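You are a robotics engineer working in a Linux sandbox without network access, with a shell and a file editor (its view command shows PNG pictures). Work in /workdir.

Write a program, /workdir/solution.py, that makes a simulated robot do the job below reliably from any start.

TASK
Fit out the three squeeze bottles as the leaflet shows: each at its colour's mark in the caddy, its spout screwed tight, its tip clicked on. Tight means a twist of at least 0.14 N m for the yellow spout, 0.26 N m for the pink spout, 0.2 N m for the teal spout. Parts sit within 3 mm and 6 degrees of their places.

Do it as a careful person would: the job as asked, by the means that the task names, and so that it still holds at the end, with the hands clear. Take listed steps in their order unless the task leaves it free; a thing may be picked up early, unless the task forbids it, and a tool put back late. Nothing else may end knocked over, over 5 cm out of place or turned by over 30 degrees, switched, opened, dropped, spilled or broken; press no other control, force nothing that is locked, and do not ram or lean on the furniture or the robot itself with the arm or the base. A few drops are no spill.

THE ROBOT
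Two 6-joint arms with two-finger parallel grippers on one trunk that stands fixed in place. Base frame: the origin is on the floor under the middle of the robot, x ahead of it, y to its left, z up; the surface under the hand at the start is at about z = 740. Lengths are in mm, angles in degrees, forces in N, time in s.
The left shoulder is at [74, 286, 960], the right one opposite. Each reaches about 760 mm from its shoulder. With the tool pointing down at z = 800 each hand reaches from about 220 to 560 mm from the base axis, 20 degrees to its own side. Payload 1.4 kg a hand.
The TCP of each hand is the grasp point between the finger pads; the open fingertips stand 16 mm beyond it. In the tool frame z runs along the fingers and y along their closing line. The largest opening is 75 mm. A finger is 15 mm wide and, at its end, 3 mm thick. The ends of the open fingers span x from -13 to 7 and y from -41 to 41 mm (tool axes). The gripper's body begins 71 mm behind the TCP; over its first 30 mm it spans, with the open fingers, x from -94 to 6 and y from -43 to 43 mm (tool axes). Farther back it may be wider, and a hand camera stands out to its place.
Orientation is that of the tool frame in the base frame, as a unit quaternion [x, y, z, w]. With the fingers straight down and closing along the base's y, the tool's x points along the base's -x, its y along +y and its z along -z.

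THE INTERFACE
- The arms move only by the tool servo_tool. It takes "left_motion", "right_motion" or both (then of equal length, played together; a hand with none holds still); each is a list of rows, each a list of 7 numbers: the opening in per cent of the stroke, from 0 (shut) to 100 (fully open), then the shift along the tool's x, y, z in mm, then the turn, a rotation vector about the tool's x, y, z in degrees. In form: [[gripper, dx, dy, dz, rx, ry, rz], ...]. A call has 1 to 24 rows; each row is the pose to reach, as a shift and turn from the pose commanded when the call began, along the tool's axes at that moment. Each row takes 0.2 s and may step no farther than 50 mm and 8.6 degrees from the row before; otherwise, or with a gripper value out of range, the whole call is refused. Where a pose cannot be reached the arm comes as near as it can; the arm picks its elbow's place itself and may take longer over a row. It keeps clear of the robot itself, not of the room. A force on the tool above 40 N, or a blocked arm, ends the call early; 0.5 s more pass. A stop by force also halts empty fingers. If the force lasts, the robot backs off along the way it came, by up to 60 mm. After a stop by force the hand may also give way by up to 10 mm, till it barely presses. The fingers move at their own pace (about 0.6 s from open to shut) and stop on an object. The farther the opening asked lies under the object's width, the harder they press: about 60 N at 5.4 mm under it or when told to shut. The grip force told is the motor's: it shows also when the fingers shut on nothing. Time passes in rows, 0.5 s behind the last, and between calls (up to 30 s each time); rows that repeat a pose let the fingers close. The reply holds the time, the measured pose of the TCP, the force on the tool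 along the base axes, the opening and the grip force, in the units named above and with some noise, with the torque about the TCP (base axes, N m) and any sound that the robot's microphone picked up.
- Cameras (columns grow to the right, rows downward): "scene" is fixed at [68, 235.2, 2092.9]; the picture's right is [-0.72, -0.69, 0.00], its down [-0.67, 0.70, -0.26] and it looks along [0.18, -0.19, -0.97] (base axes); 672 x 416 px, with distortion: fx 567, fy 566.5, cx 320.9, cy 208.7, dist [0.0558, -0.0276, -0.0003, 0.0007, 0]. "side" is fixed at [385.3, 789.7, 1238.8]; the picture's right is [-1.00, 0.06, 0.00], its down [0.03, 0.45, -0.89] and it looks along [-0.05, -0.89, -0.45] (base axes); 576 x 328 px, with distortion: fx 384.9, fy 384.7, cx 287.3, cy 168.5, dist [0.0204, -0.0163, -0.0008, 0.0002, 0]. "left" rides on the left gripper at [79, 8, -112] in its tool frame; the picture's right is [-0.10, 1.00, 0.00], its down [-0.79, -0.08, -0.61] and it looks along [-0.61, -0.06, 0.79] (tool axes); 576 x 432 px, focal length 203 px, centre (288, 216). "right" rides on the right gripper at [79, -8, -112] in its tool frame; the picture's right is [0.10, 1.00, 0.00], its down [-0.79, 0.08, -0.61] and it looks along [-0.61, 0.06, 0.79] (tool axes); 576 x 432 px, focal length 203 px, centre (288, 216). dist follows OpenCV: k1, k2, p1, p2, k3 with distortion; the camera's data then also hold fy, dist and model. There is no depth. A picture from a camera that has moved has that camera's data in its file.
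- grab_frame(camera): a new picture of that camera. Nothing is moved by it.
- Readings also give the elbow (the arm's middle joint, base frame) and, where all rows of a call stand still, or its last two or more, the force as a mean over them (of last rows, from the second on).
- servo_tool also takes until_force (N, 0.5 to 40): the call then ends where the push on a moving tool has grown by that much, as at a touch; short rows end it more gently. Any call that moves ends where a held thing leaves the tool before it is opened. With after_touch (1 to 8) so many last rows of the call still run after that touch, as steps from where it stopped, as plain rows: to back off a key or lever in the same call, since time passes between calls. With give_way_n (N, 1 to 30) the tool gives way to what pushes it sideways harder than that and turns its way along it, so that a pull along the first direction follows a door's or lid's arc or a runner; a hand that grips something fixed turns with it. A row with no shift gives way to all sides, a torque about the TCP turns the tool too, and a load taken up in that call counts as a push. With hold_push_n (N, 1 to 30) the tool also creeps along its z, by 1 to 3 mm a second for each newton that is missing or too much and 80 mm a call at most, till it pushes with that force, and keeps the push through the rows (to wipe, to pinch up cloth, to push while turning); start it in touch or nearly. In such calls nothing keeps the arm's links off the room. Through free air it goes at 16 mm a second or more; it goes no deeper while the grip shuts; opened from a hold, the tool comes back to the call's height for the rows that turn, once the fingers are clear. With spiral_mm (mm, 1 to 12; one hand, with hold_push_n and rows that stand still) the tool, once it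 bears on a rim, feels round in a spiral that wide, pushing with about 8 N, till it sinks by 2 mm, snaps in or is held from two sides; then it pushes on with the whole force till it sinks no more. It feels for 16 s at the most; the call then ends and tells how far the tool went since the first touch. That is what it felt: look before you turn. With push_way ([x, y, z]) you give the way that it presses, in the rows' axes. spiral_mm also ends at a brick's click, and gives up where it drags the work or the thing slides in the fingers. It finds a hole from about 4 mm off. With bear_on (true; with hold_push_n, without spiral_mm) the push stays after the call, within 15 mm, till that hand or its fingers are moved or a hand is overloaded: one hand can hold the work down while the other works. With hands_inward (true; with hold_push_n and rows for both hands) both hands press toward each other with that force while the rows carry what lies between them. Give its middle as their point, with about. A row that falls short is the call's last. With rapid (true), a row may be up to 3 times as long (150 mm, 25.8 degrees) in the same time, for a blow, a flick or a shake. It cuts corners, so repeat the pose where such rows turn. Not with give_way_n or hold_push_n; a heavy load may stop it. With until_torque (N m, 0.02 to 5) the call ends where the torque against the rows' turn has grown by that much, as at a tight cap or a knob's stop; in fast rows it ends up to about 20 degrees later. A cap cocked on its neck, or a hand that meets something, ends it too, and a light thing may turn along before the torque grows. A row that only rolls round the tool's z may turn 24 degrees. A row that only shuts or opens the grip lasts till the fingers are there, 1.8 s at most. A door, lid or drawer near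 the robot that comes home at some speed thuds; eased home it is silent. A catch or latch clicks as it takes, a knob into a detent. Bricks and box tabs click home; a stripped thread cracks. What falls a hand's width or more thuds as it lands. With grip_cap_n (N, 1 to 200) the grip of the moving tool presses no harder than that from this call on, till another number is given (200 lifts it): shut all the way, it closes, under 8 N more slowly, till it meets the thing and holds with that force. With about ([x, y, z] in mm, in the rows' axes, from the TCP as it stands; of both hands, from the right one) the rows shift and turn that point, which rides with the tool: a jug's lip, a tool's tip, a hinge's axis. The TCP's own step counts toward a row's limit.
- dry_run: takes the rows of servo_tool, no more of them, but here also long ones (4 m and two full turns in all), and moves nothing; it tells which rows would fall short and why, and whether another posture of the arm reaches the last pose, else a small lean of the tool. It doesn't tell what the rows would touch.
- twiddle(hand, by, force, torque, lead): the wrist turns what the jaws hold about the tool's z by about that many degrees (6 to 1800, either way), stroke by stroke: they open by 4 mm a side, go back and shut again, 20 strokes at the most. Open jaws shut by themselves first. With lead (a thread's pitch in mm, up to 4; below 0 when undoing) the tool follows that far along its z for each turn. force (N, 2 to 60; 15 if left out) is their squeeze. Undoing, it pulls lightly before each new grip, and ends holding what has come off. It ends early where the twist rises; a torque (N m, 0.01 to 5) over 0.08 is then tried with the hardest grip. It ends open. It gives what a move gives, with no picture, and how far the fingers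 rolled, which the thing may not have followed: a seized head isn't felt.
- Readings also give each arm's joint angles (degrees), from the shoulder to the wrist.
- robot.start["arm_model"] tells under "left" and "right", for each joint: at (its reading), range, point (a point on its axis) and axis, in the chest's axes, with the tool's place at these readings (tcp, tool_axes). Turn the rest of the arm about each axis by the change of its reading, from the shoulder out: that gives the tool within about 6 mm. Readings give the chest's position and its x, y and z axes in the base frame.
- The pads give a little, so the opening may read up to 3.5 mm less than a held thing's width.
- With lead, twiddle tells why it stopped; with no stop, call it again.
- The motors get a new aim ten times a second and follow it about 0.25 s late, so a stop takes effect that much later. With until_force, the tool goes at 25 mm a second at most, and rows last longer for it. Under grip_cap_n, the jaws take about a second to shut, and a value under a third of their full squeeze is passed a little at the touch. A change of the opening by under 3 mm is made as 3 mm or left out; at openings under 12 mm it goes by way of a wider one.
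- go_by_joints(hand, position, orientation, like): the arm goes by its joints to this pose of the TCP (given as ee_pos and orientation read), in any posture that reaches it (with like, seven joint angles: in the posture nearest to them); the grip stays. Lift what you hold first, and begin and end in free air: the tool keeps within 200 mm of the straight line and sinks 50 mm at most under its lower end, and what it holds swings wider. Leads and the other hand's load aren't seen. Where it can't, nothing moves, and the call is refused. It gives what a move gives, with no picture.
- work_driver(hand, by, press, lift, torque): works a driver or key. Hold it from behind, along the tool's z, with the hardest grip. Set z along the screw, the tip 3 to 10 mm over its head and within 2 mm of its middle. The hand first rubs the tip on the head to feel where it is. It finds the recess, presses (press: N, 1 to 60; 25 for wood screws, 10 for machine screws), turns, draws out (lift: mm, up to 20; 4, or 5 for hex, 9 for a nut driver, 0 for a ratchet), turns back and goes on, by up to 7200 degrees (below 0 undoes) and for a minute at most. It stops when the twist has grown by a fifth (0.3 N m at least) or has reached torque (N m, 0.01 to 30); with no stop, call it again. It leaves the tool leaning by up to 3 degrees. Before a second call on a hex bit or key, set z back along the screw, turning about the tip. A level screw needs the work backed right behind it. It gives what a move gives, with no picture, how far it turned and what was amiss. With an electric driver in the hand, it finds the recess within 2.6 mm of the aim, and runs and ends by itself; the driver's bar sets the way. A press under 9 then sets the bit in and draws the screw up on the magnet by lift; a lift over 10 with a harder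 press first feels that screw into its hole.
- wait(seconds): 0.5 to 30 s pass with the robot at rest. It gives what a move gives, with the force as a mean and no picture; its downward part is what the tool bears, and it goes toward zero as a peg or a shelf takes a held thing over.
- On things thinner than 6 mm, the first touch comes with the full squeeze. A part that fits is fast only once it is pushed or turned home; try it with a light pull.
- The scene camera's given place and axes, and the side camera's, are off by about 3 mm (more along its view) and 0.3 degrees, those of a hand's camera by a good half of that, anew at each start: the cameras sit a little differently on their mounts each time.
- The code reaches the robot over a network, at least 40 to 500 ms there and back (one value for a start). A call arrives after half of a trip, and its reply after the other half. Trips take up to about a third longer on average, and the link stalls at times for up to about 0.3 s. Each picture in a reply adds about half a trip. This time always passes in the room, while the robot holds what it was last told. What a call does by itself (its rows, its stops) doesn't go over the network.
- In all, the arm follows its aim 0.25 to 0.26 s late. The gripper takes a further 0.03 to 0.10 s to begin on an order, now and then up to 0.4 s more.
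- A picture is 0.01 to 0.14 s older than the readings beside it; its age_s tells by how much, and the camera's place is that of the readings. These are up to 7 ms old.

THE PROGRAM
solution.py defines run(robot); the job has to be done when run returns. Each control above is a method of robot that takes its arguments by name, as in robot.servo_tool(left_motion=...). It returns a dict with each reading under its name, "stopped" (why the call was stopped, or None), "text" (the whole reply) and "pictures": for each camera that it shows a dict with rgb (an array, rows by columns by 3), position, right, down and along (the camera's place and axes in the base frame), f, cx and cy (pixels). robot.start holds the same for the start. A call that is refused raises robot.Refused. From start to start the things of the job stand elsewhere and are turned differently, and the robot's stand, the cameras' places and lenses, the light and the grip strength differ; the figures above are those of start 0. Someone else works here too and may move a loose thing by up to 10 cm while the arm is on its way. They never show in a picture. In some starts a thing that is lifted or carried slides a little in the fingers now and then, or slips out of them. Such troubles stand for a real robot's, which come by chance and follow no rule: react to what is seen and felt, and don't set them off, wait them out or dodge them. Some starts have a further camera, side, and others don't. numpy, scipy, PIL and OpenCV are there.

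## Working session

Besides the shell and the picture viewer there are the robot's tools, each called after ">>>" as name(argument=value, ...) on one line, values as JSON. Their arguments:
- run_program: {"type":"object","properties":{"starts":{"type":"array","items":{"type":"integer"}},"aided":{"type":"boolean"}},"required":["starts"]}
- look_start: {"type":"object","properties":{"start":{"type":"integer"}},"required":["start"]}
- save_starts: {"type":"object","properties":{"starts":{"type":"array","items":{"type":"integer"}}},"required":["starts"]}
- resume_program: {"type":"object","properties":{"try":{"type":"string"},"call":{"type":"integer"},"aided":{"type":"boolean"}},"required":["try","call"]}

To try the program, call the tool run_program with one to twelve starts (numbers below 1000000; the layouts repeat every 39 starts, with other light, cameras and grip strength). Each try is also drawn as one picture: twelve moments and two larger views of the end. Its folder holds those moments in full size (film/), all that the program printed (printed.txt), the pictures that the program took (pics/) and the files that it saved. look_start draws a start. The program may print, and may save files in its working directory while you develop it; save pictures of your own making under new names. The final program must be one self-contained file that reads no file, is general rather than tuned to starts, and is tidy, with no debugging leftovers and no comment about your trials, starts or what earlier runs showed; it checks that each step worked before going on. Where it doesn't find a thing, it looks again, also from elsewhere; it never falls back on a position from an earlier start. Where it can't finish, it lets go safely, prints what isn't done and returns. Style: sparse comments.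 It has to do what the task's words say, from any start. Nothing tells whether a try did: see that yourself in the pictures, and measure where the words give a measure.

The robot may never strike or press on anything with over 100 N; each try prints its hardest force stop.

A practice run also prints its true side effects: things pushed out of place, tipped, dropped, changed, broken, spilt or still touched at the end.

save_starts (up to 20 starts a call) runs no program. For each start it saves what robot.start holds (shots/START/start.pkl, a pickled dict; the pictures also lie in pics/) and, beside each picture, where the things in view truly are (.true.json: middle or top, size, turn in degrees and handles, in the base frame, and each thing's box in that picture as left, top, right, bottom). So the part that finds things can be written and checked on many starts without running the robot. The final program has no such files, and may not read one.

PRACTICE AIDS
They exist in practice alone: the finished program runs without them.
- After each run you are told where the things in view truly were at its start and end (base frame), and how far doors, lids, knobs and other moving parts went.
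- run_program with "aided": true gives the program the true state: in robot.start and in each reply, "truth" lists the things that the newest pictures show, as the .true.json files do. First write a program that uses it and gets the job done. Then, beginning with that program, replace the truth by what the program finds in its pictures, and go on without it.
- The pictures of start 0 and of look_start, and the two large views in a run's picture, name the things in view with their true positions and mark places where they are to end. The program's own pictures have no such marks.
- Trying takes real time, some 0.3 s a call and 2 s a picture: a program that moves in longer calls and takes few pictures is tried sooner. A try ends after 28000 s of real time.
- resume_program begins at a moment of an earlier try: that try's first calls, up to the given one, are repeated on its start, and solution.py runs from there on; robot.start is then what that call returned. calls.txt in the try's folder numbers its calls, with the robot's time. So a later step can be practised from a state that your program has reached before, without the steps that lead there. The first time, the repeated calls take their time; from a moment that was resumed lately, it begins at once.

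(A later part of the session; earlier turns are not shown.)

```bash
cd /workdir/dev; cat src/a_geometry.py src/b_shapes.py src/c_pictures.py
```

```text
"""Fits out three squeeze bottles: bottles into the caddy, spouts screwed on, tips clicked on."""
import itertools

import cv2
import numpy as np
from scipy.spatial.transform import Rotation

rad, norm = np.radians, np.linalg.norm

# ---------------------------------------------------------------- geometry

UP = np.array([0.0, 0.0, 1.0])
DOWN = np.diag([-1.0, 1.0, -1.0])


def unit(v):
    return v / norm(v)


def cross(a, b):
    return a[..., [1, 2, 0]] * b[..., [2, 0, 1]] - a[..., [2, 0, 1]] * b[..., [1, 2, 0]]


def rot(v):
    t = norm(v)
    if t < 1e-12:
        return np.eye(3)
    k = np.array([[0, -v[2], v[1]], [v[2], 0, -v[0]], [-v[1], v[0], 0]]) / t
    return np.eye(3) + np.sin(t) * k + (1 - np.cos(t)) * k @ k


def rotvec(R):
    return Rotation.from_matrix(R).as_rotvec()


def rx(a):
    c, s = np.cos(a), np.sin(a)
    return np.array([[1, 0, 0], [0, c, -s], [0, s, c]])


def ry(a):
    c, s = np.cos(a), np.sin(a)
    return np.array([[c, 0, s], [0, 1, 0], [-s, 0, c]])


def rz(a):
    c, s = np.cos(a), np.sin(a)
    return np.array([[c, -s, 0], [s, c, 0], [0, 0, 1]])


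def pose(R, p):
    T = np.eye(4)
    T[:3, :3], T[:3, 3] = R, p
    return T


def inv(T):
    return pose(T[:3, :3].T, -T[:3, :3].T @ T[:3, 3])


def apply(T, P):
    return np.asarray(P, float) @ T[:3, :3].T + T[:3, 3]


def local(T, P):
    return (P - T[:3, 3]) @ T[:3, :3]


def shifted(T, d):
    return pose(T[:3, :3], T[:3, 3] + d)


def angle(u, v):
    return np.degrees(np.arccos(np.clip(u @ v, -1, 1)))


def direction(tilt, heading):
    return rz(rad(heading)) @ ry(rad(tilt)) @ UP


def frame(axis):
    """Axes with z along axis and y level."""
    return rz(np.arctan2(axis[1], axis[0])) @ ry(np.arccos(np.clip(axis[2], -1, 1)))


def attitude(heading, lean=0.0):
    """Tool axes: the camera stands behind the heading and sinks with a positive lean."""
    return rz(rad(heading)) @ ry(-rad(lean)) @ DOWN


def circle(n):
    t = np.arange(n) * 2 * np.pi / n
    return np.c_[np.cos(t), np.sin(t), np.zeros(n)]


def rectangle(a, b, z=0.0):
    return np.array([[a, -b, z], [a, b, z], [-a, b, z], [-a, -b, z]], float)


def grid(*axes):
    return np.stack(np.meshgrid(*axes, indexing='ij'), -1).reshape(-1, len(axes)).astype(float)


def box_distance(P, T, half):
    q = np.abs(local(T, P)) - half
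    return norm(np.maximum(q, 0), axis=1) + np.minimum(q.max(1), 0)


# ---------------------------------------------------------------- arm kinematics

SIDE = {'left': 1.0, 'right': -1.0}
UPPER_ARM, FOREARM, WRIST_DROP = 264.0, np.array([245.0, 0.0, 60.0]), 74.0
TCP_FROM_KNUCKLE = np.array([44.0, 0.0, 166.3])
LOW = rad([-148, -88, -88, -178, -88, -118])
HIGH = rad([148, 118, 85, -2, 88, 118])


def arm_base(hand):
    return np.array([60.0, 300.0 * SIDE[hand], 960.0])


def chain(hand, a):
    """A point on each joint's axis, those axes and the tool's pose, for the joint angles a."""
    R1 = rz(a[0])
    R4 = R1 @ ry(a[1] + a[2] + a[3])
    R5 = R4 @ rx(a[4])
    R = R5 @ rz(a[5]) @ DOWN
    base = arm_base(hand)
    shoulder = base + 20 * R1[:, 0]
    elbow = shoulder + UPPER_ARM * (R1 @ ry(a[1]))[:, 2]
    wrist = elbow + R1 @ ry(a[1] + a[2]) @ FOREARM
    knuckle = wrist - WRIST_DROP * R4[:, 2]
    return (np.array([base, shoulder, elbow, wrist, knuckle, knuckle]),
            np.array([UP, R1[:, 1], R1[:, 1], R1[:, 1], R4[:, 0], R5[:, 2]]),
            pose(R, knuckle + R @ TCP_FROM_KNUCKLE))


def fk(hand, a):
    return chain(hand, a)[2]


def jacobian(hand, a, point):
    origins, axes, _ = chain(hand, a)
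    return np.vstack([cross(axes, point - origins).T, axes.T])


def ik(hand, T):
    """Elbow-up joint angles for a tool pose; None where it is too far or too near."""
    w = T[:3, 3] - T[:3, :3] @ TCP_FROM_KNUCKLE - arm_base(hand)
    yaw = np.arctan2(w[1], w[0])
    M = rz(-yaw) @ T[:3, :3] @ DOWN
    pitch = np.arctan2(M[0, 2], M[2, 2])
    r = np.hypot(w[0], w[1]) - 20 + WRIST_DROP * np.sin(pitch)
    z = w[2] + WRIST_DROP * np.cos(pitch)
    d, fore = np.hypot(r, z), norm(FOREARM)
    if not 60 < d < UPPER_ARM + fore - 0.5:
        return None
    upper = np.arctan2(r, z) - np.arccos((UPPER_ARM ** 2 + d * d - fore ** 2) / (2 * UPPER_ARM * d))
    lower = np.arctan2(FOREARM[2], FOREARM[0]) - np.arctan2(z - UPPER_ARM * np.cos(upper), r - UPPER_ARM * np.sin(upper))
    return np.array([yaw, upper, lower - upper, pitch - lower,
                     np.arcsin(np.clip(-M[1, 2], -1, 1)), np.arctan2(M[1, 0], M[1, 1])])


def leeway(a):
    """Degrees left to the nearest joint limit or to the stretched elbow."""
    if a is None:
        return -1.0
    return np.degrees(min((a - LOW).min(), (HIGH - a).min(), a[2] + rad(62)))



# ---------------------------------------------------------------- shapes of the things

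TABLE, BOARD_TOP = 740.0, 749.0
BOARD_HALF = np.array([280.0, 100.0, 4.5])
CADDY_HALF = np.array([100.0, 36.0, 18.0])
HOLE_RADIUS, HOLE_DEPTH = 22.5, 30.0
HOLES = {'yellow': -62.0, 'pink': 0.0, 'teal': 62.0}
SHEET, SHEET_HALF = pose(rx(rad(61.1)), [0, 63, 132.5]), np.array([210.0, 151.0, 2.0])
STAND, STAND_HALF = pose(np.eye(3), [-138, 0, 770]), np.array([300.0, 425.0, 80.0])
TRUNK, TRUNK_HALF = pose(np.eye(3), [0, 0, 1100]), np.array([70.0, 200.0, 250.0])
LABEL = (40.3, 69.8)


class Shape:
    """A solid of revolution, as convex sections of (height, radius), with the tilts at which it can rest."""

    def __init__(self, name, sections, rests, coloured=None):
        self.name, self.rests = name, rests
        self.sections = [np.array(s, float) for s in sections]
        self.length = self.sections[-1][-1, 0]
        self.radius = self.sections[0][:, 1].max()
        self.rings = [self.surface(s, 40) for s in self.sections]
        self.coloured = [self.surface(s, 16) for s in coloured or sections]
        heights = [np.linspace(s[0, 0], s[-1, 0], int(np.ptp(s[:, 0]) / 9) + 2) for s in self.sections]
        self.cloud = np.vstack([self.surface(zip(h, np.interp(h, *s.T)), 16) for h, s in zip(heights, self.sections)])

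    @staticmethod
    def surface(profile, n):
        return np.vstack([circle(n) * r + UP * h for h, r in profile])

    def radius_at(self, h):
        return max(np.interp(h, *s.T, left=0, right=0) for s in self.sections)

    def distance(self, P):
        r, h = np.hypot(P[:, 0], P[:, 1]), P[:, 2]
        pairs = [(r - np.interp(h, *s.T), np.maximum(s[0, 0] - h, h - s[-1, 0])) for s in self.sections]
        return np.min([np.hypot(np.maximum(a, 0), np.maximum(b, 0)) + np.minimum(np.maximum(a, b), 0)
                       for a, b in pairs], 0)


BOTTLE = Shape('bottle', [[(0, 19.5), (2, 21.4), (78, 21.4), (83, 19.8), (88, 16), (90.5, 13)], [(90.5, 12.6), (103, 12.6), (105, 13.1)]], (0, 90, 180),
               coloured=[[(LABEL[0], 21.4), (LABEL[1], 21.4)]])
SPOUT = Shape('spout', [[(0, 15.8), (15, 15.9), (15.9, 15.3)], [(15.9, 6.7), (30, 5.8)], [(30, 2.8), (37, 2.8), (42, 1.5)]], (0, 90, 118))
TIP = Shape('tip', [[(0, 6.2), (17, 6.2), (18.9, 4.5)]], (0, 90, 180))

# The fingers, as rows of (z, rear edge x, thickness); their front edge is straight.
FINGER = np.array([(15.5, -3, 2.5), (12, -6, 3.5), (5, -13, 4.3), (-10, -27, 7.3), (-25, -42, 12.6),
                   (-40, -63, 19), (-46, -78, 21.4), (-51, -92, 24), (-62, -92, 24)])
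FINGER_FRONT = 6.5
FINGERTIP_ALLOWANCE = 3.0
HAND_BOXES = [((-94, -45, -88), (7, 45, -62)), ((-75, -31, -200), (-13, 31, -88))]


def box_points(low, high, step):
    P = grid(*[np.linspace(a, b, int((b - a) / step) + 2) for a, b in zip(low, high)])
    return P[((P == low) | (P == high)).any(1)]


def finger_points(heights, step):
    """Points on the finger of the tool's +y side, with the jaws shut."""
    rows = []
    for z in heights:
        rear, thick = (np.interp(-z, -FINGER[:, 0], FINGER[:, i]) for i in (1, 2))
        rows.append(grid(np.linspace(rear, FINGER_FRONT, int((FINGER_FRONT - rear) / step) + 2), [0, thick], [z]))
    return np.vstack(rows)


def both_fingers(P, opening):
    P = P + [0, opening / 2, 0]
    return [P, P * [1, -1, 1]]


FINGER_CLOUD = np.vstack([finger_points([15.5, 11, 6, 0], 5), finger_points([-7, -15, -24, -33, -42, -51, -62], 14)])
FINGER_PIECES = [finger_points(z, 200) for z in ([15.5, 12, 5, -10], [-10, -25, -40], [-40, -51, -62])]
HAND_CLOUD = {hand: np.vstack([box_points(*b, 22) for b in HAND_BOXES]
                              + [box_points((72, 8 * s - 13, -136), (98, 8 * s + 13, -109), 14),
                                 box_points((-13, 8 * s - 12, -140), (72, 8 * s + 12, -118), 25)])
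              for hand, s in SIDE.items()}


def hand_points(hand, opening):
    return np.vstack(both_fingers(FINGER_CLOUD, opening) + [HAND_CLOUD[hand]])


def hand_distance(P, opening):
    """Distance from the hand, for points in its tool's axes."""
    half = opening / 2
    boxes = HAND_BOXES + [((-13, -21, -140), (98, 21, -109))]
    boxes += [((rear, half, z), (FINGER_FRONT, half + thick, top))
              for top, (z, rear, thick) in zip(FINGER[:-1, 0], FINGER[1:])]
    Q = np.c_[P[:, 0], np.abs(P[:, 1]), P[:, 2]]
    return np.min([box_distance(Q, pose(np.eye(3), np.add(a, b) / 2), np.subtract(b, a) / 2) for a, b in boxes], 0)


def arm_balls(hand, a):
    """Centres and radii of balls that cover the arm's links."""
    (_, shoulder, elbow, wrist, knuckle, _), axes, _ = chain(hand, a)
    outward = wrist + 60 * axes[4] + (knuckle - wrist)
    centres = np.vstack([np.linspace(shoulder, elbow, 5), np.linspace(elbow, wrist, 6)[1:], knuckle, outward])
    return centres, np.r_[[48.0] * 6, [42.0] * 4, 40.0, 42.0]


class Part:
    def __init__(self, colour, shape):
        self.colour, self.shape = colour, shape
        self.T = None
        self.fitted = False

    def __str__(self):
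        return f'{self.colour} {self.shape.name}'

    def point(self, h):
        return self.T[:3, 3] + h * self.T[:3, 2]

    @property
    def middle(self):
        return self.point(self.shape.length / 2)

    @property
    def axis(self):
        return self.T[:3, 2]

    @property
    def tilt(self):
        return angle(self.axis, UP)


# ---------------------------------------------------------------- pictures

RED, BLUE, GREY, TINT = np.array([[1, 0, 0], [0, 0, 1], [-1, 0, 1], [-1, 2, -1]], np.float32)
COLOUR = {'yellow': TINT, 'pink': -TINT / 2, 'teal': TINT}


class Shot:
    """A hand camera's picture with the place that it was taken from."""

    def __init__(self, picture):
        self.rgb = cv2.GaussianBlur(picture['rgb'].astype(np.float32), (0, 0), 0.6)
        U, _, V = np.linalg.svd(np.array([picture['right'], picture['down'], picture['along']]).T)
        self.T = pose(U @ V, picture['position'])
        self.f, self.centre = picture['f'], np.array([picture['cx'], picture['cy']]) - 0.5
        self.size = np.array(self.rgb.shape[1::-1])
        self.covered = np.zeros(self.rgb.shape[:2], np.uint8)
        self.solids, self.masks = [], {}

    @property
    def eye(self):
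        return self.T[:3, 3]

    def project(self, P):
        c = local(self.T, P)
        return self.centre + self.f * c[..., :2] / np.maximum(c[..., 2:], 1.0)

    def ray(self, uv):
        return unit(self.T[:3, :3] @ np.r_[(uv - self.centre) / self.f, 1])

    def slope(self, P, normal):
        """Pixels that each point's image moves along its normal for a millimetre along each base axis."""
        c = local(self.T, P)
        return np.c_[normal, -(normal * c[:, :2]).sum(1) / c[:, 2]] * self.f / c[:, 2:] @ self.T[:3, :3].T

    def sample(self, uv, image=None):
        uv = np.atleast_2d(uv).astype(np.float32)
        flat = uv if uv.ndim == 3 else uv[:, None]
        values = cv2.remap(self.rgb if image is None else image, flat[..., 0], flat[..., 1], cv2.INTER_LINEAR,
                           borderMode=cv2.BORDER_REPLICATE)
        return values if uv.ndim == 3 else values[:, 0]

    def in_clear(self, uv):
        inside = ((uv > 1) & (uv < self.size - 2)).all(-1)
        at = np.clip(np.round(uv).astype(int), 0, self.size - 1)
        return inside & (self.covered[at[..., 1], at[..., 0]] == 0)

    def cover(self, pieces, rim):
        """Marks what the given convex pieces of the robot hide."""
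        mask = np.zeros_like(self.covered)
        for P in pieces:
            P = P[local(self.T, P)[:, 2] > 8]
            if len(P) > 2:
                cv2.fillConvexPoly(mask, cv2.convexHull(np.clip(self.project(P), -3000, 3000).round().astype(np.int32)), 1)
        self.covered |= cv2.dilate(mask, cv2.getStructuringElement(cv2.MORPH_ELLIPSE, (2 * rim + 1,) * 2))

    def sees(self, P, but=(), rim=1.5):
        """Tells for each point whether it is in the picture, with neither robot nor known thing before it."""
        seen = self.in_clear(self.project(P)) & (local(self.T, P)[:, 2] > 20)
        for thing, T in self.solids:
            if thing in but or not seen.any():
                continue
            start, end = local(T, self.eye), local(T, P[seen])
            if thing == 'caddy':
                with np.errstate(divide='ignore', invalid='ignore'):
                    a, b = (-CADDY_HALF - start) / (end - start), (CADDY_HALF - start) / (end - start)
                entry = np.minimum(a, b).max(1)
                seen[seen] = (entry > np.maximum(a, b).min(1)) | (entry > 1) | (entry < 0)
                continue
            way = (end - start) / norm(end - start, axis=1, keepdims=True)
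            middle, span = UP * thing.shape.length / 2, np.hypot(thing.shape.length / 2, thing.shape.radius)
            along = way @ (middle - start)
            near = norm(start + way * along[:, None] - middle, axis=1) < span + rim
            if near.any():
                steps = np.minimum(along[near, None] + np.linspace(-span, span, 15), norm(end - start, axis=1)[near, None])
                gaps = thing.shape.distance((start + way[near, None] * steps[..., None]).reshape(-1, 3))
                near[near] = gaps.reshape(-1, 15).min(1) < rim
                seen[seen] = ~near
        return seen

    def normals(self, P, along, outward):
        uv = self.project(P)
        t, out = self.project(P + 0.1 * along) - uv, self.project(P + 0.1 * outward) - uv
        n = np.c_[t[:, 1], -t[:, 0]] / (norm(t, axis=1, keepdims=True) + 1e-9)
        return n * np.sign((n * out).sum(1))[:, None]

    def edges(self, P, normal, weights, reach, least=12.0, shift=0.0):
        """Offsets along the normals to where the weighted colour falls off, and which of them were found."""
        if not len(P):
            return np.zeros(0), np.zeros(0, bool)
        steps = np.arange(-reach - 1.5, reach + 1.51, 0.5)
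        uv = (self.project(P) + shift)[:, None] + steps[:, None] * normal[:, None]
        aside = normal[:, None, ::-1] * [0.9, -0.9]
        values = (sum(self.sample(uv + k * aside) for k in (-1, 0, 1)) * np.reshape(weights, (-1, 1, 3))).sum(2) / 3
        drop, steps = values[:, :-4] - values[:, 4:], steps[2:-2]
        score = drop * self.in_clear(uv[:, 2:-2]) * np.exp(-0.5 * (steps / reach) ** 2)
        k, i = score[:, 1:-1].argmax(1) + 1, np.arange(len(P))
        before, peak, after = drop[i, k - 1], drop[i, k], drop[i, k + 1]
        offset = steps[k] + 0.25 * (before - after) / np.minimum(before - 2 * peak + after, -1e-6)
        return offset, (peak > least) & (score[i, k] > 0) & (peak >= before) & (peak >= after)

    def colour_mask(self, colour):
        if not self.masks:
            total = self.rgb.sum(2) + 30
            tint, warmth = self.rgb @ TINT / total, self.rgb @ -GREY / total
            usable = (self.covered == 0) & (total > 85)
            tint -= np.median(tint[usable][::7])
            found = {'yellow': (tint > 0.065) & (warmth > 0.25), 'pink': tint < -0.28, 'teal': (tint > 0.075) & (warmth < -0.05)}
            self.masks = {name: (mask & usable).astype(np.uint8) for name, mask in found.items()}
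        return self.masks[colour]


def trust(residual, scale):
    return 1 / (1 + (residual / scale) ** 2) ** 2


def polyline(corners, step):
    """Points along a level, anticlockwise outline, with their ways along it and out of it."""
    P, along = [], []
    for a, b in zip(corners, np.roll(corners, -1, 0)):
        n = max(int(norm(b - a) / step), 1)
        P.append(a + np.outer((np.arange(n) + 0.5) / n, b - a))
        along.append(np.tile(unit(b - a), (n, 1)))
    along = np.vstack(along)
    return np.vstack(P), along, cross(along, UP)


def outline(shot, shape, T):
    """Points of a part's outline in a picture, their outward normals there, and which lie on its coloured surface."""
    hulls = []
    for ring in shape.rings:
        P = apply(T, ring)
        uv = shot.project(P).astype(np.float32)
        order = cv2.convexHull(uv, returnPoints=False)[:, 0]
        hulls.append((P[order], uv[order]))
    points, normals = [], []
    for k, (P, uv) in enumerate(hulls):
        side = np.roll(uv, -1, 0) - uv
        length = norm(side, axis=1) + 1e-6
        ends = np.cumsum(length)
        at = np.linspace(0, ends[-1], int(np.clip(ends[-1] / 1.5, 16, 140)), endpoint=False)
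        i = np.searchsorted(ends, at, side='right')
        share = ((at - ends[i] + length[i]) / length[i])[:, None]
        Q, q = P[i] + share * (np.roll(P, -1, 0) - P)[i], uv[i] + share * side[i]
        free = np.ones(len(Q), bool)
        for _, other in hulls[:k] + hulls[k + 1:]:
            way = np.roll(other, -1, 0) - other
            out = np.c_[way[:, 1], -way[:, 0]] / (norm(way, axis=1, keepdims=True) + 1e-6)
            free &= (q @ out.T - (other * out).sum(1)).max(1) > 1
        points.append(Q[free])
        normals.append((np.c_[side[i, 1], -side[i, 0]] / length[i, None])[free])
    P, n = np.vstack(points), np.vstack(normals)
    if shape is not BOTTLE:
        return P, n, np.ones(len(P), bool)
    h = local(T, P)[:, 2]
    coloured = (h > LABEL[0]) & (h < LABEL[1])
    for height, sign in zip(LABEL, (-1, 1)):
        radial = circle(60) @ T[:3, :3].T
        rim = apply(T, UP * height) + radial * BOTTLE.radius
        front = ((shot.eye - rim) * radial).sum(1) > 0.2 * norm(shot.eye - rim, axis=1)
        P = np.vstack([P, rim[front]])
        n = np.vstack([n, shot.normals(rim[front], cross(radial[front], T[:3, 2]), sign * T[:3, 2])])
        coloured = np.r_[coloured, np.ones(front.sum(), bool)]
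    return P, n, coloured


def moved(T, twist, about):
    R = rot(twist[3:])
    return pose(R @ T[:3, :3], about + twist[:3] + R @ (T[:3, 3] - about))


def fit_part(part, T, shots, prior, reaches=(4, 2.5, 1.5, 1.5), doubt=0.7, but=()):
    """Moves a part's outline onto the edges in the pictures; gives its pose and the share of the outline found.

    Each picture may slip by as much as its camera's place is in doubt (mm)."""
    shape, count = part.shape, 6 + 2 * len(shots)
    slips, share = np.zeros(count - 6), 0.0
    stiffness = np.repeat([(norm(shot.eye - T[:3, 3]) / shot.f / d) ** 2
                           for shot, d in zip(shots, np.broadcast_to(doubt, len(shots)))], 2)
    for reach in reaches:
        middle = apply(T, UP * shape.length / 2)
        rows, offsets, weights, tried = [], [], [], 0.0
        for i, shot in enumerate(shots):
            P, n, coloured = outline(shot, shape, T)
            seen = shot.sees(P, but=(part, *but))
            P, n, coloured = P[seen], n[seen], coloured[seen]
            offset, ok = shot.edges(P, n, np.where(coloured[:, None], COLOUR[part.colour], BLUE), reach, 8.0,
                                    slips[2 * i:2 * i + 2])
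            g, weight = shot.slope(P[ok], n[ok]), np.where(coloured, 2.0, 0.7)
            J = np.zeros((len(g), count))
            J[:, :6], J[:, 6 + 2 * i:8 + 2 * i] = np.c_[g, cross(P[ok] - middle, g)], n[ok]
            rows.append(J)
            offsets.append(offset[ok])
            weights.append(weight[ok])
            tried += weight.sum()
        J, offset, weight = np.vstack(rows), np.concatenate(offsets), np.concatenate(weights)
        base = prior(T)
        K = np.zeros((len(base), count))
        for j, nudge in enumerate(np.diag([0.01] * 3 + [0.001] * 3)):
            K[:, j] = (prior(moved(T, nudge, middle)) - base) / nudge[j]
        held_back = K.T @ K + np.diag(np.r_[[0.01] * 3, [10.0] * 3, stiffness])
        pull, step = K.T @ base + np.r_[np.zeros(6), stiffness * slips], np.zeros(count)
        for scale in (reach, reach / 2, reach / 2):
            w = weight * trust(J @ step - offset, scale)
            step = np.linalg.solve(J.T @ (J * w[:, None]) + held_back, J.T @ (w * offset) - pull)
        share = weight @ np.exp(-0.5 * ((J @ step - offset) / 0.7) ** 2) / max(tried, 24)
        T, slips = moved(T, step[:6], middle), slips + step[6:]
    return T, share


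def calibrate_mount(shot, opening):
    """The camera's place on the hand, from the fingers' outline in a picture whose pose is given in tool axes."""
    z = np.arange(13.0, -46, -1.0)
    edge = np.c_[np.full(len(z), FINGER_FRONT), np.interp(-z, -FINGER[:, 0], FINGER[:, 2]), z]
    P = np.vstack(both_fingers(edge, opening))
    along = np.vstack([np.gradient(side, axis=0) for side in both_fingers(edge, opening)])
    outward = np.sign(P * [0, 1, 0])
    ends = np.vstack(both_fingers(grid([FINGER_FRONT], [0.6, 1.0, 1.4, 1.8], [FINGER[0, 0] - 0.5]), opening))
    rail = grid([FINGER_FRONT], np.sign(shot.eye[1]) * np.arange(5, 26, 2), [-64])
    P = np.vstack([P, ends, rail])
    along = np.vstack([along, np.tile([0, 1.0, 0], (len(ends) + len(rail), 1))])
    outward = np.vstack([outward, np.tile(UP, (len(ends) + len(rail), 1))])
    given = shot.eye.copy()
    for reach in (10, 7, 4, 3, 2, 2):
        n = shot.normals(P, along, outward)
        offset, ok = shot.edges(P, n, -RED, reach, 8.0)
        J, shift = -shot.slope(P[ok], n[ok]), np.zeros(3)
        for scale in (reach, reach / 2):
            w = trust(J @ shift - offset[ok], scale)
            shift = np.linalg.solve(J.T @ (J * w[:, None]) + np.eye(3) / 3, J.T @ (w * offset[ok]) + (given - shot.eye) / 3)
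        shot.T = shifted(shot.T, shift)
    return shot.T
```

```bash
cd /workdir/dev; cat src/d_arm.py src/e_world.py
```

```text
# ---------------------------------------------------------------- moving an arm

FRICTION = rad([0.35, 1.2, 0.9, 0.7, 0.55, 0.55])
BACKLASH = rad(0.13)
# Spread of an arm's errors: joint offsets, base shift and tilt, tool shift and turn, and the joints' passing play.
ARM_SPREAD = np.r_[rad([2.0] * 6), [6.0] * 3, rad([0.3] * 2), [1.5] * 3, rad([0.6] * 3), rad([0.16] * 6)]


class Trouble(Exception):
    """A step went wrong; the scene has to be looked at again."""


def between(A, B, step, turn=7.0):
    """Poses on the straight way from A to B."""
    shift, spin = B[:3, 3] - A[:3, 3], rotvec(B[:3, :3] @ A[:3, :3].T)
    n = int(max(norm(shift) / step, np.degrees(norm(spin)) / turn)) + 1
    return [pose(rot(spin * s) @ A[:3, :3], A[:3, 3] + shift * s) for s in np.arange(1, n + 1) / n]


class Arm:
    def __init__(self, rig, hand, error):
        self.rig, self.hand, self.error = rig, hand, error
        self.aim = self.read()
        self.opening = 75.0
        self.held = self.grasp = None
        self.lag = {1: FRICTION.copy(), -1: -FRICTION}
        self.last_way = np.zeros(6)
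        self.seen_at = self.joints
        self.camera = self.given_camera = None

    def reading(self, name):
        return np.array(self.rig.reply[f'{self.hand}_{name}'], float)

    def read(self):
        return pose(Rotation.from_quat(self.reading('orientation')).as_matrix(), self.reading('ee_pos'))

    @property
    def joints(self):
        a = ik(self.hand, self.read())
        if a is None:
            q, s = self.reading('joint angles'), SIDE[self.hand]
            a = rad([-s * q[0], q[1], q[3] - 90, q[4] - 90, s * (q[5] - 90), s * q[6]])
        return a - BACKLASH * self.last_way

    @property
    def width(self):
        return float(self.reading('gripper_width'))

    def tool(self, a=None, error=None):
        """The tool's true pose."""
        e = self.error if error is None else error
        T = fk(self.hand, (self.joints if a is None else a) + e[:6] + e[17:])
        return moved(T, np.r_[e[6:11], 0], arm_base(self.hand)) @ pose(rot(e[14:17]), e[11:14])

    def solve(self, T):
        """The joint angles that bring the tool truly to T, or None."""
        e, base = self.error, arm_base(self.hand)
        a = ik(self.hand, inv(moved(np.eye(4), np.r_[e[6:11], 0], base)) @ T @ inv(pose(rot(e[14:17]), e[11:14])))
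        return None if a is None else a - e[:6] - e[17:]

    def reaches(self, T, spare=3.0):
        return leeway(self.solve(T)) > spare

    def send(self, aims, **options):
        """Plays poses as rows; tells whether all of them ran."""
        dense = []
        for T in aims:
            dense += between(dense[-1] if dense else self.aim, T, 48, 8.4)
        while dense:
            part, dense = dense[:24], dense[24:]
            steps = [inv(self.aim) @ T for T in part]
            rows = [[self.opening / 0.75, *D[:3, 3].tolist(), *np.degrees(rotvec(D[:3, :3])).tolist()] for D in steps]
            reply = self.rig.call('servo_tool', **{self.hand + '_motion': rows}, **options)
            self.aim = part[-1]
            if reply['stopped'] or any('out of reach' in key for key in reply):
                self.aim = None
                return False
        return True

    def regain(self):
        """After a stop the commanded pose is unknown: gives it anew."""
        T = self.read()
        self.rig.call('go_by_joints', hand=self.hand, position=T[:3, 3].tolist(),
                      orientation=Rotation.from_matrix(T[:3, :3]).as_quat().tolist())
        self.aim = T

    def follow(self, path, rest=3, learn=True, **options):
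        """Moves through joint angles, each joint led by as much as its friction holds it back."""
        if self.aim is None:
            self.regain()
        start = self.joints
        turned, way, aims = start.copy(), np.zeros(6), []
        for a in path:
            moving = np.abs(a - turned) > rad(0.12)
            way[moving], turned[moving] = np.sign(a - turned)[moving], a[moving]
            idle = start + BACKLASH * self.last_way + (self.lag[1] + self.lag[-1]) / 2
            led = np.where(way == 0, idle, turned + np.where(way > 0, self.lag[1], self.lag[-1]) + BACKLASH * way)
            aims.append(fk(self.hand, np.clip(led, LOW, HIGH)))
        done = self.send(aims + aims[-1:] * rest, **options)
        stirred = np.abs(self.joints - start) > rad(0.1)
        self.last_way = np.where(stirred & (way != 0), way, self.last_way)
        if done and learn and rest > 1:
            short = turned - self.joints
            for s in (1, -1):
                change = np.where(stirred, 0.5 * short, s * rad(0.15)) * (way == s)
                self.lag[s] = s * np.clip(s * (self.lag[s] + change), 0.1 * FRICTION, 2.5 * FRICTION)
        return done

    def line(self, T, step=20.0, start=None, **options):
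        path = [self.solve(W) for W in between(self.tool() if start is None else start, T, step)]
        if min(map(leeway, path)) < 0:
            raise Trouble('a straight move is out of reach')
        return self.follow(path, **options)

    def route(self, start, goal, room=14.0):
        """Joint angles by which the arm, with what it holds, gets from start to goal clear of everything."""
        other = self.rig.other(self)
        given = dict(but=(self.held, other.held), opening=max(self.width, 0 if self.held else self.opening),
                     beside=(other.joints, other.width), load=self.held and apply(self.grasp, self.held.shape.cloud))
        ends = [(a, self.rig.gap(self, a, **given) - 1) for a in (start, goal)]

        def free(a, b):
            for q in np.linspace(a, b, int(np.degrees(np.abs(b - a).max()) / 2.5) + 2)[1:]:
                need = min(room, *(gap + np.degrees(np.abs(q - end).max()) / 2 for end, gap in ends))
                if self.rig.gap(self, q, **given) < need:
                    return False
            return True

        def raised(a):
            lifted = [self.solve(shifted(self.tool(a), UP * h)) for h in (40, 90, 150)]
            folded = [a + rad([0, -t, t / 2, t / 2, 0, 0]) for t in (12, 25, 45)]
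            return [a] + [q for q in lifted + folded if leeway(q) > 1 and free(a, q)]

        if free(start, goal):
            return [goal]
        pairs = sorted(itertools.product(raised(start), raised(goal)),
                       key=lambda p: norm(p[0] - start) + norm(p[1] - goal))
        for a, b in pairs:
            if free(a, b):
                return [a, b, goal]
        for a, b in pairs[::3]:
            for t in (0, -25):
                via = np.r_[(a[0] + b[0]) / 2, rad([t, -t - 10, -10, 0]), (a[5] + b[5]) / 2]
                if free(a, via) and free(via, b):
                    return [a, via, b, goal]
        return None

    def travel(self, goal, rest=3):
        stops = self.route(self.joints, goal)
        if stops is None:
            raise Trouble(f'no free way for the {self.hand} arm')
        path = [self.joints]
        for b in stops:
            a = path[-1]
            ends = np.array([fk(self.hand, q)[:3, 3] for q in np.linspace(a, b, 6)])
            n = max(norm(np.diff(ends, axis=0), axis=1).sum() / (22 if self.held else 30), np.degrees(norm(b - a)) / 6)
            if n > 0.01:
                s = np.linspace(0, 1, int(n) + 3)[1:]
                path += [a + (b - a) * share for share in (s + s * s * (3 - 2 * s)) / 2]
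        if not self.follow(path[1:] or path, rest):
            raise Trouble(f'the {self.hand} arm was stopped on its way')

    def park(self):
        goal = rad([40 * SIDE[self.hand], 0, 0, -10, 0, 0])
        if np.abs(self.joints - goal).max() > rad(5):
            self.travel(goal, rest=1)

    def settle(self, T, within=0.7, point=(0, 0, 0), axis=UP, along=1.0, tries=5):
        """Works a point of the tool toward its place at the pose T; gives the miss that is left.

        A miss in the direction of the axis counts only by the share along, and a turn about it hardly at all."""
        goal, on_axis = apply(T, point), np.outer(axis, axis)
        W = np.zeros((6, 6))
        W[:3, :3], W[3:, 3:] = np.eye(3) - (1 - along) * on_axis, 28 * np.eye(3) - 18 * on_axis
        for left in range(tries, -1, -1):
            now, a = self.tool(), self.joints
            miss = W @ np.r_[goal - apply(now, point), rotvec(T[:3, :3] @ now[:3, :3].T)]
            if not left or max(norm(miss[:3]), norm(miss[3:])) < within:
                return norm(miss[:3])
            J, options = W @ jacobian(self.hand, a, goal), []
            for chosen in list(itertools.product((0, 1), repeat=6))[1:]:
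                step = np.linalg.solve((J * chosen).T @ (J * chosen) + 20 * np.eye(6), (J * chosen).T @ miss)
                if (np.abs(step) > rad(0.12)).sum() == sum(chosen):
                    unsure = np.maximum(FRICTION / 2.5 - np.abs(step), FRICTION / 6) * chosen
                    options.append((norm(J @ step - miss) ** 2 + norm(J * unsure) ** 2, step))
            if not options:
                return norm(miss[:3])
            if not self.follow([a + min(options, key=lambda o: o[0])[1]], rest=2):
                raise Trouble('the hand was stopped')

    def grip(self, opening, **options):
        if self.aim is None:
            self.regain()
        self.opening = opening
        self.send([self.aim] * 2, **options)
        return self.width


# ---------------------------------------------------------------- where things are

def mosaic(shots, z, measure, step=4.0):
    """The pictures' mean view from above of the plane at height z, with the place of each cell."""
    P = grid(np.arange(100, 860, step), np.arange(-640, 640, step), [z]).reshape(int(760 / step), -1, 3)
    total, count = np.zeros(P.shape[:2], np.float32), np.zeros(P.shape[:2], np.float32)
    for shot in shots:
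        uv = shot.project(P)
        weight = shot.in_clear(uv) * (local(shot.T, P)[..., 2] > 50) * (300 / norm(P - shot.eye, axis=2)) ** 4
        total += measure(shot.sample(uv)) * weight
        count += weight
    return total / np.maximum(count, 1e-6), count > 0.005, P


def best_match(image, P, template, yaws, allowed=True):
    """Slides a template, a function of its own x and y, over a mosaic; gives the best score and pose."""
    step = P[1, 0, 0] - P[0, 0, 0]
    span = np.arange(-85, 86) * step
    cells = grid(span, span, [0])
    best = -np.inf, None
    for yaw in yaws:
        kernel = template(*(cells @ rz(rad(yaw)))[:, :2].T).reshape(len(span), -1).astype(np.float32)
        score = np.where(allowed, cv2.filter2D(image.astype(np.float32), -1, kernel, borderType=cv2.BORDER_CONSTANT), -np.inf)
        at = np.unravel_index(score.argmax(), score.shape)
        if score[at] > best[0]:
            best = score[at], pose(rz(rad(yaw)), P[at])
    return best


def contrast(inside, outside):
    return inside / inside.sum() - outside / outside.sum()


def board_template(x, y):
    beyond = np.maximum(np.abs(x) - BOARD_HALF[0], np.abs(y) - BOARD_HALF[1])
    return contrast((beyond < 0) & (beyond > -35), (beyond > 0) & (beyond < 30))


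def caddy_template(x, y, holes=HOLES.values()):
    hole = np.min([np.hypot(x - h, y) for h in holes], 0)
    return contrast((hole > HOLE_RADIUS + 2) & (hole < 35), hole < HOLE_RADIUS - 2)


def leaflet_template(x, y):
    beside = np.abs(x) - SHEET_HALF[0]
    return contrast((beside < 0) & (y > 0) & (y < 40), (beside < 30) & (y > -30) & (y < 30) & ((y < 0) | (beside > 8)))


def greyness(rgb):
    return rgb @ GREY / (rgb.sum(-1) + 20)


def landmarks():
    rim = circle(36)
    holes = [(rim * HOLE_RADIUS + [x, 0, CADDY_HALF[2]], cross(UP, rim), -rim) for x in HOLES.values()]
    top = polyline(rectangle(*CADDY_HALF), 4)
    return {'board': (polyline(rectangle(*BOARD_HALF - [1.6, 1.6, 0]), 5), GREY, 15.0),
            'caddy': ([np.vstack(k) for k in zip(top, *holes)], RED, 10.0)}


class World:
    """What is known of the scene and of the arms' errors, kept up to date from the hand cameras' pictures."""

    LANDMARKS = landmarks()
    SLOT = {'left': slice(0, 23), 'right': slice(23, 46), 'board': slice(46, 52), 'caddy': slice(52, 58)}

    def __init__(self, robot):
        self.robot, self.reply = robot, robot.start
        self.errors = np.zeros(58)
        self.spread = np.diag(np.r_[ARM_SPREAD, ARM_SPREAD, np.full(12, 1e-4)] ** 2)
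        self.arms = {hand: Arm(self, hand, self.errors[self.SLOT[hand]]) for hand in SIDE}
        self.places = {'board': None, 'caddy': None, 'leaflet': None}
        self.parts = {(colour, shape): Part(colour, shape) for shape in (BOTTLE, SPOUT, TIP) for colour in HOLES}
        for hand, arm in self.arms.items():
            shot = Shot(robot.start['pictures'][hand])
            shot.T = arm.given_camera = inv(arm.read()) @ shot.T
            arm.camera = calibrate_mount(shot, arm.width)

    def call(self, name, **arguments):
        self.reply = getattr(self.robot, name)(**arguments)
        for arm in self.arms.values():
            if arm.held:
                arm.held.T = arm.tool() @ arm.grasp
        return self.reply

    def other(self, arm):
        return self.arms['left' if arm.hand == 'right' else 'right']

    def set_place(self, name, T, spread):
        slot = self.SLOT[name]
        self.places[name] = T
        self.spread[slot, :] = self.spread[:, slot] = 0
        self.spread[slot, slot] = np.diag(np.maximum(spread, 1e-4) ** 2)

    def loosen(self, name, mm, degrees):
        slot = self.SLOT[name]
        self.spread[slot, slot] += np.diag(np.array([mm, mm, 0, 0, 0, rad(degrees)]) ** 2)

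    def snap(self, arm):
        """A new picture of that hand's camera, placed by the arm's readings alone."""
        shot = Shot(self.robot.grab_frame(camera=arm.hand)['pictures'][arm.hand])
        a = ik(arm.hand, shot.T @ inv(arm.given_camera))
        shot.arm, shot.joints = arm, arm.joints if a is None else a - BACKLASH * arm.last_way
        shot.T = arm.tool(shot.joints) @ arm.camera
        for each in self.arms.values():
            pieces = [side for piece in FINGER_PIECES for side in both_fingers(piece, each.width)]
            pieces += [box_points(*box, 20) for box in HAND_BOXES]
            if each is not arm:
                pieces.append(each.camera[:3, 3] + box_points((-85, -14, -28), (20, 14, 4), 30))
                shot.cover([c + r * box_points((-0.8,) * 3, (0.8,) * 3, 2) for c, r in zip(*arm_balls(each.hand, each.joints))], 2)
            shot.cover([apply(arm.tool(shot.joints) if each is arm else each.tool(), P) for P in pieces], 2 if each is arm else 4)
        self.note_solids(shot)
        return shot

    def note_solids(self, shot):
        shot.solids = [(part, part.T) for part in self.parts.values() if part.T is not None]
        if self.places['caddy'] is not None:
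            shot.solids.append(('caddy', self.places['caddy']))

    def locate(self, shot, reach=None, names=('board', 'caddy')):
        """Refines the picture's place, the arm's errors and the landmarks' places by the landmarks' edges."""
        arm, slot = shot.arm, self.SLOT[shot.arm.hand]
        play = slice(slot.stop - 6, slot.stop)
        kept = 0.97 * np.exp(-np.degrees(np.abs(shot.joints - arm.seen_at).max()) / 12)
        arm.seen_at = shot.joints
        self.errors[play] *= kept
        self.spread[play, :] *= kept
        self.spread[:, play] *= kept
        self.spread[play, play] += np.diag(ARM_SPREAD[17:] ** 2) * (1 - kept ** 2)
        names = [name for name in names if self.places[name] is not None]
        errors, places = self.errors.copy(), dict(self.places)
        shot.T = arm.tool(shot.joints) @ arm.camera
        lever = np.zeros((6, 58))
        for i, nudge in enumerate(np.diag(ARM_SPREAD / 1000)):
            T = arm.tool(shot.joints, arm.error + nudge) @ arm.camera
            lever[:, slot.start + i] = np.r_[T[:3, 3] - shot.eye, rotvec(T[:3, :3] @ shot.T[:3, :3].T)] / nudge[i]
        if reach is None:
            doubt = np.sqrt(np.diag(lever @ self.spread @ lever.T))
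            reach = np.clip(2.5 * shot.f * (doubt[:3].max() / 250 + doubt[3:].max()), 5, 24)
        prior, change, shot.found = np.linalg.inv(self.spread), np.zeros(58), {}
        for reach in np.geomspace(reach, 2, 3 + int(reach / 6)):
            rows, offsets = [np.zeros((0, 58))], [[]]
            for name in names:
                (P, along, outward), weights, least = self.LANDMARKS[name]
                T = self.places[name]
                P = apply(T, P)
                seen = shot.sees(P, but=(name,), rim=3)
                n = shot.normals(P[seen], along[seen] @ T[:3, :3].T, outward[seen] @ T[:3, :3].T)
                offset, ok = shot.edges(P[seen], n, weights, reach, least)
                shot.found[name] = (ok & (np.abs(offset) < 1.5)).sum(), seen.sum()
                P = P[seen][ok]
                g = shot.slope(P, n[ok])
                J = -np.c_[g, cross(P - shot.eye, g)] @ lever
                J[:, self.SLOT[name]] = np.c_[g, cross(P - T[:3, 3], g)]
                rows.append(J)
                offsets.append(offset[ok])
            J, offset, step = np.vstack(rows), np.concatenate(offsets), np.zeros(58)
            for scale in (reach, reach / 2, reach / 3, reach / 3):
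                w = trust(J @ step - offset, scale) / max(reach / 4, 1.0) ** 2
                H = prior + J.T @ (J * w[:, None])
                step = np.linalg.solve(H, J.T @ (w * offset) - prior @ change)
            change += step
            self.errors[:46] = errors[:46] + change[:46]
            for name in ('board', 'caddy'):
                if places[name] is not None:
                    self.places[name] = moved(places[name], change[self.SLOT[name]], places[name][:3, 3])
            shot.T = arm.tool(shot.joints) @ arm.camera
        self.spread = np.linalg.inv(H)
        if arm.held:
            arm.held.T = arm.tool() @ arm.grasp
        self.note_solids(shot)
        return shot

    def look(self, arm, **options):
        return self.locate(self.snap(arm), **options)

    def find_board(self, shots):
        grey, seen, P = mosaic(shots, BOARD_TOP, greyness)
        wood = np.percentile(grey[seen & (np.abs(P[..., 1]) < 450) & (P[..., 0] > 230) & (P[..., 0] < 600)], 20)
        score, T = best_match(np.clip((grey - wood) / -wood, 0, 1) * seen + 0.3 * ~seen, P, board_template,
                              range(-180, 0, 5), P[..., 0] > 280)
        self.set_place('board', shifted(T, -UP * BOARD_HALF[2]), np.array([20, 20, 0, 0, 0, rad(4)]))
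        return score

    def find_leaflet(self, shots):
        blue, seen, P = mosaic(shots, TABLE, lambda rgb: np.log(rgb[..., 2] + 10))
        board = np.abs(local(self.places['board'], P))[..., :2] - BOARD_HALF[:2]
        seen &= board.max(2) > 6
        wood = np.percentile(blue[seen & (board.max(2) < 60)], 40)
        score, self.places['leaflet'] = best_match(np.clip(blue - wood, 0, 0.6) * seen + 0.15 * ~seen, P, leaflet_template,
                                                   range(-135, -44, 2), P[..., 0] > self.places['board'][0, 3] + 60)
        return score

    def find_caddy(self, shots):
        red, seen, P = mosaic(shots, BOARD_TOP + 2 * CADDY_HALF[2], lambda rgb: np.log(rgb[..., 0] + 15))
        near = (np.abs(local(self.places['board'], P))[..., :2] < BOARD_HALF[:2] + 110).all(2)
        score, T = best_match(np.where(seen, red, np.median(red[seen])), P, caddy_template, range(-180, 0, 4), near)
        self.set_place('caddy', shifted(T, -UP * CADDY_HALF[2]), np.r_[[6.0] * 3, rad([5, 5, 4])])
        return score

    def read_marks(self, shots):
        """Turns the caddy's frame so that each colour's hole is at its mark; tells whether the marks leave no doubt."""
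        votes = {}
        for turn in (0, np.pi):
            T = self.places['caddy'] @ pose(rz(turn), [0, 0, 0])
            seen = coloured = 0.0
            for shot in shots:
                slant = -(local(T, shot.eye)[1] + CADDY_HALF[1]) / norm(shot.eye - T[:3, 3])
                for colour in ('pink', 'teal') if slant > 0.15 else ():
                    P = apply(T, grid(HOLES[colour] + np.arange(-12, 13, 6), [-CADDY_HALF[1] - 0.5], [-4, 0, 4]))
                    P = P[shot.sees(P, but=('caddy',))]
                    if len(P):
                        seen += slant * len(P)
                        coloured += slant * shot.sample(shot.project(P), shot.colour_mask(colour)).sum()
            votes[turn] = (coloured - 0.25 * seen) / (seen + 10)
        if votes[np.pi] > votes[0]:
            self.places['caddy'] = self.places['caddy'] @ pose(rz(np.pi), [0, 0, 0])
        return abs(votes[0] - votes[np.pi]) > 0.08

    def level_caddy(self):
        """A caddy that is seen nearly flat on the board or the table stands exactly so."""
        T = self.places['caddy']
        foot = min((TABLE, BOARD_TOP), key=lambda z: abs(T[2, 3] - CADDY_HALF[2] - z))
        if angle(T[:3, 2], UP) < 2.0:
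            T = pose(rz(np.arctan2(T[1, 0], T[0, 0])), [*T[:2, 3], foot + CADDY_HALF[2]])
            self.set_place('caddy', T, np.array([2, 2, 0, 0, 0, rad(1)]))

    def ground(self, P, but=()):
        """Each point's distance from everything but the parts and the arms."""
        d = box_distance(P, STAND, STAND_HALF)
        if 'floor' not in but:
            d = np.minimum(d, P[:, 2] - TABLE)
        if self.places['board'] is not None and 'floor' not in but:
            d = np.minimum(d, box_distance(P, self.places['board'], BOARD_HALF))
        if self.places['leaflet'] is not None and 'leaflet' not in but:
            d = np.minimum(d, box_distance(P, self.places['leaflet'] @ SHEET, SHEET_HALF))
        if self.places['caddy'] is not None and 'caddy' not in but:
            x, y, z = local(self.places['caddy'], P).T
            radial = np.min([np.hypot(x - h, y) for h in HOLES.values()], 0)
            hollow = np.minimum(HOLE_RADIUS - radial, z - CADDY_HALF[2] + HOLE_DEPTH)
            d = np.minimum(d, np.maximum(box_distance(P, self.places['caddy'], CADDY_HALF), hollow))
        return d

    def distance(self, P, but=(), matters=40.0):
        """Each point's distance from everything but the arms; parts that are far off are left out."""
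        d = self.ground(P, but)
        for part in self.parts.values():
            if part.T is not None and part not in but:
                near = norm(P - part.middle, axis=1) < part.shape.length / 2 + part.shape.radius + matters
                if near.any():
                    d[near] = np.minimum(d[near], part.shape.distance(local(part.T, P[near])))
        return d

    def gap(self, arm, a, but=(), opening=None, load=None, beside=None):
        """The least room around an arm at the joint angles a; beside is the other arm's joint angles and opening."""
        T = arm.tool(a)
        P = hand_points(arm.hand, arm.width if opening is None else opening)
        P = apply(T, P) + np.outer(P[:, 2] > 5, UP * FINGERTIP_ALLOWANCE)
        if load is not None:
            P = np.vstack([P, apply(T, load)])
        balls, radii = (each[3:] for each in arm_balls(arm.hand, a))
        P, radii = np.vstack([P, balls]), np.r_[np.zeros(len(P)), radii]
        d = np.minimum(self.distance(P, but), box_distance(P, TRUNK, TRUNK_HALF))
        if beside is not None:
            other = self.other(arm)
            centres, sizes = arm_balls(other.hand, beside[0])
            d = np.minimum(d, (norm(P[:, None] - centres, axis=2) - sizes).min(1) - 15)
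            Q = local(other.tool(beside[0]), P)
            if norm(Q, axis=1).min() < 250:
                d = np.minimum(d, hand_distance(Q, beside[1]) - 5)
        return (d - radii).min()

    def floor(self, P):
        return np.where((np.abs(local(self.places['board'], P)[:, :2]) < BOARD_HALF[:2]).all(1), BOARD_TOP, TABLE)

    def resting(self, part, T0, mm=20.0, tilt=None):
        """What is expected of a loose part: it touches the ground, near T0, and has the given tilt if there is one."""
        middle = UP * part.shape.length / 2

        def prior(T):
            gap = self.ground(apply(T, part.shape.cloud), but=('leaflet',)).min()
            terms = [[gap / 0.3], (apply(T, middle) - apply(T0, middle)) / mm, (T[:3, 2] - T0[:3, 2]) / 0.3]
            if tilt is not None:
                terms.append(T[:2, 2] / 0.003 if tilt in (0, 180) else [(angle(T[:3, 2], UP) - tilt) / 0.5])
            return np.concatenate(terms)
        return prior

    def rest_tilt(self, part, T):
        """The tilt of a part that rests on level ground; None where it is propped on something."""
        tilt = min(part.shape.rests, key=lambda t: abs(t - angle(T[:3, 2], UP)))
        P = apply(T, part.shape.cloud)
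        beside = self.distance(P, but=(part, 'floor')).min()
        propped = np.ptp(self.floor(np.vstack([P + 3 * d for d in circle(4)]))) > 0 or beside < 4
        return None if propped and abs(tilt - angle(T[:3, 2], UP)) > 6 else tilt
```

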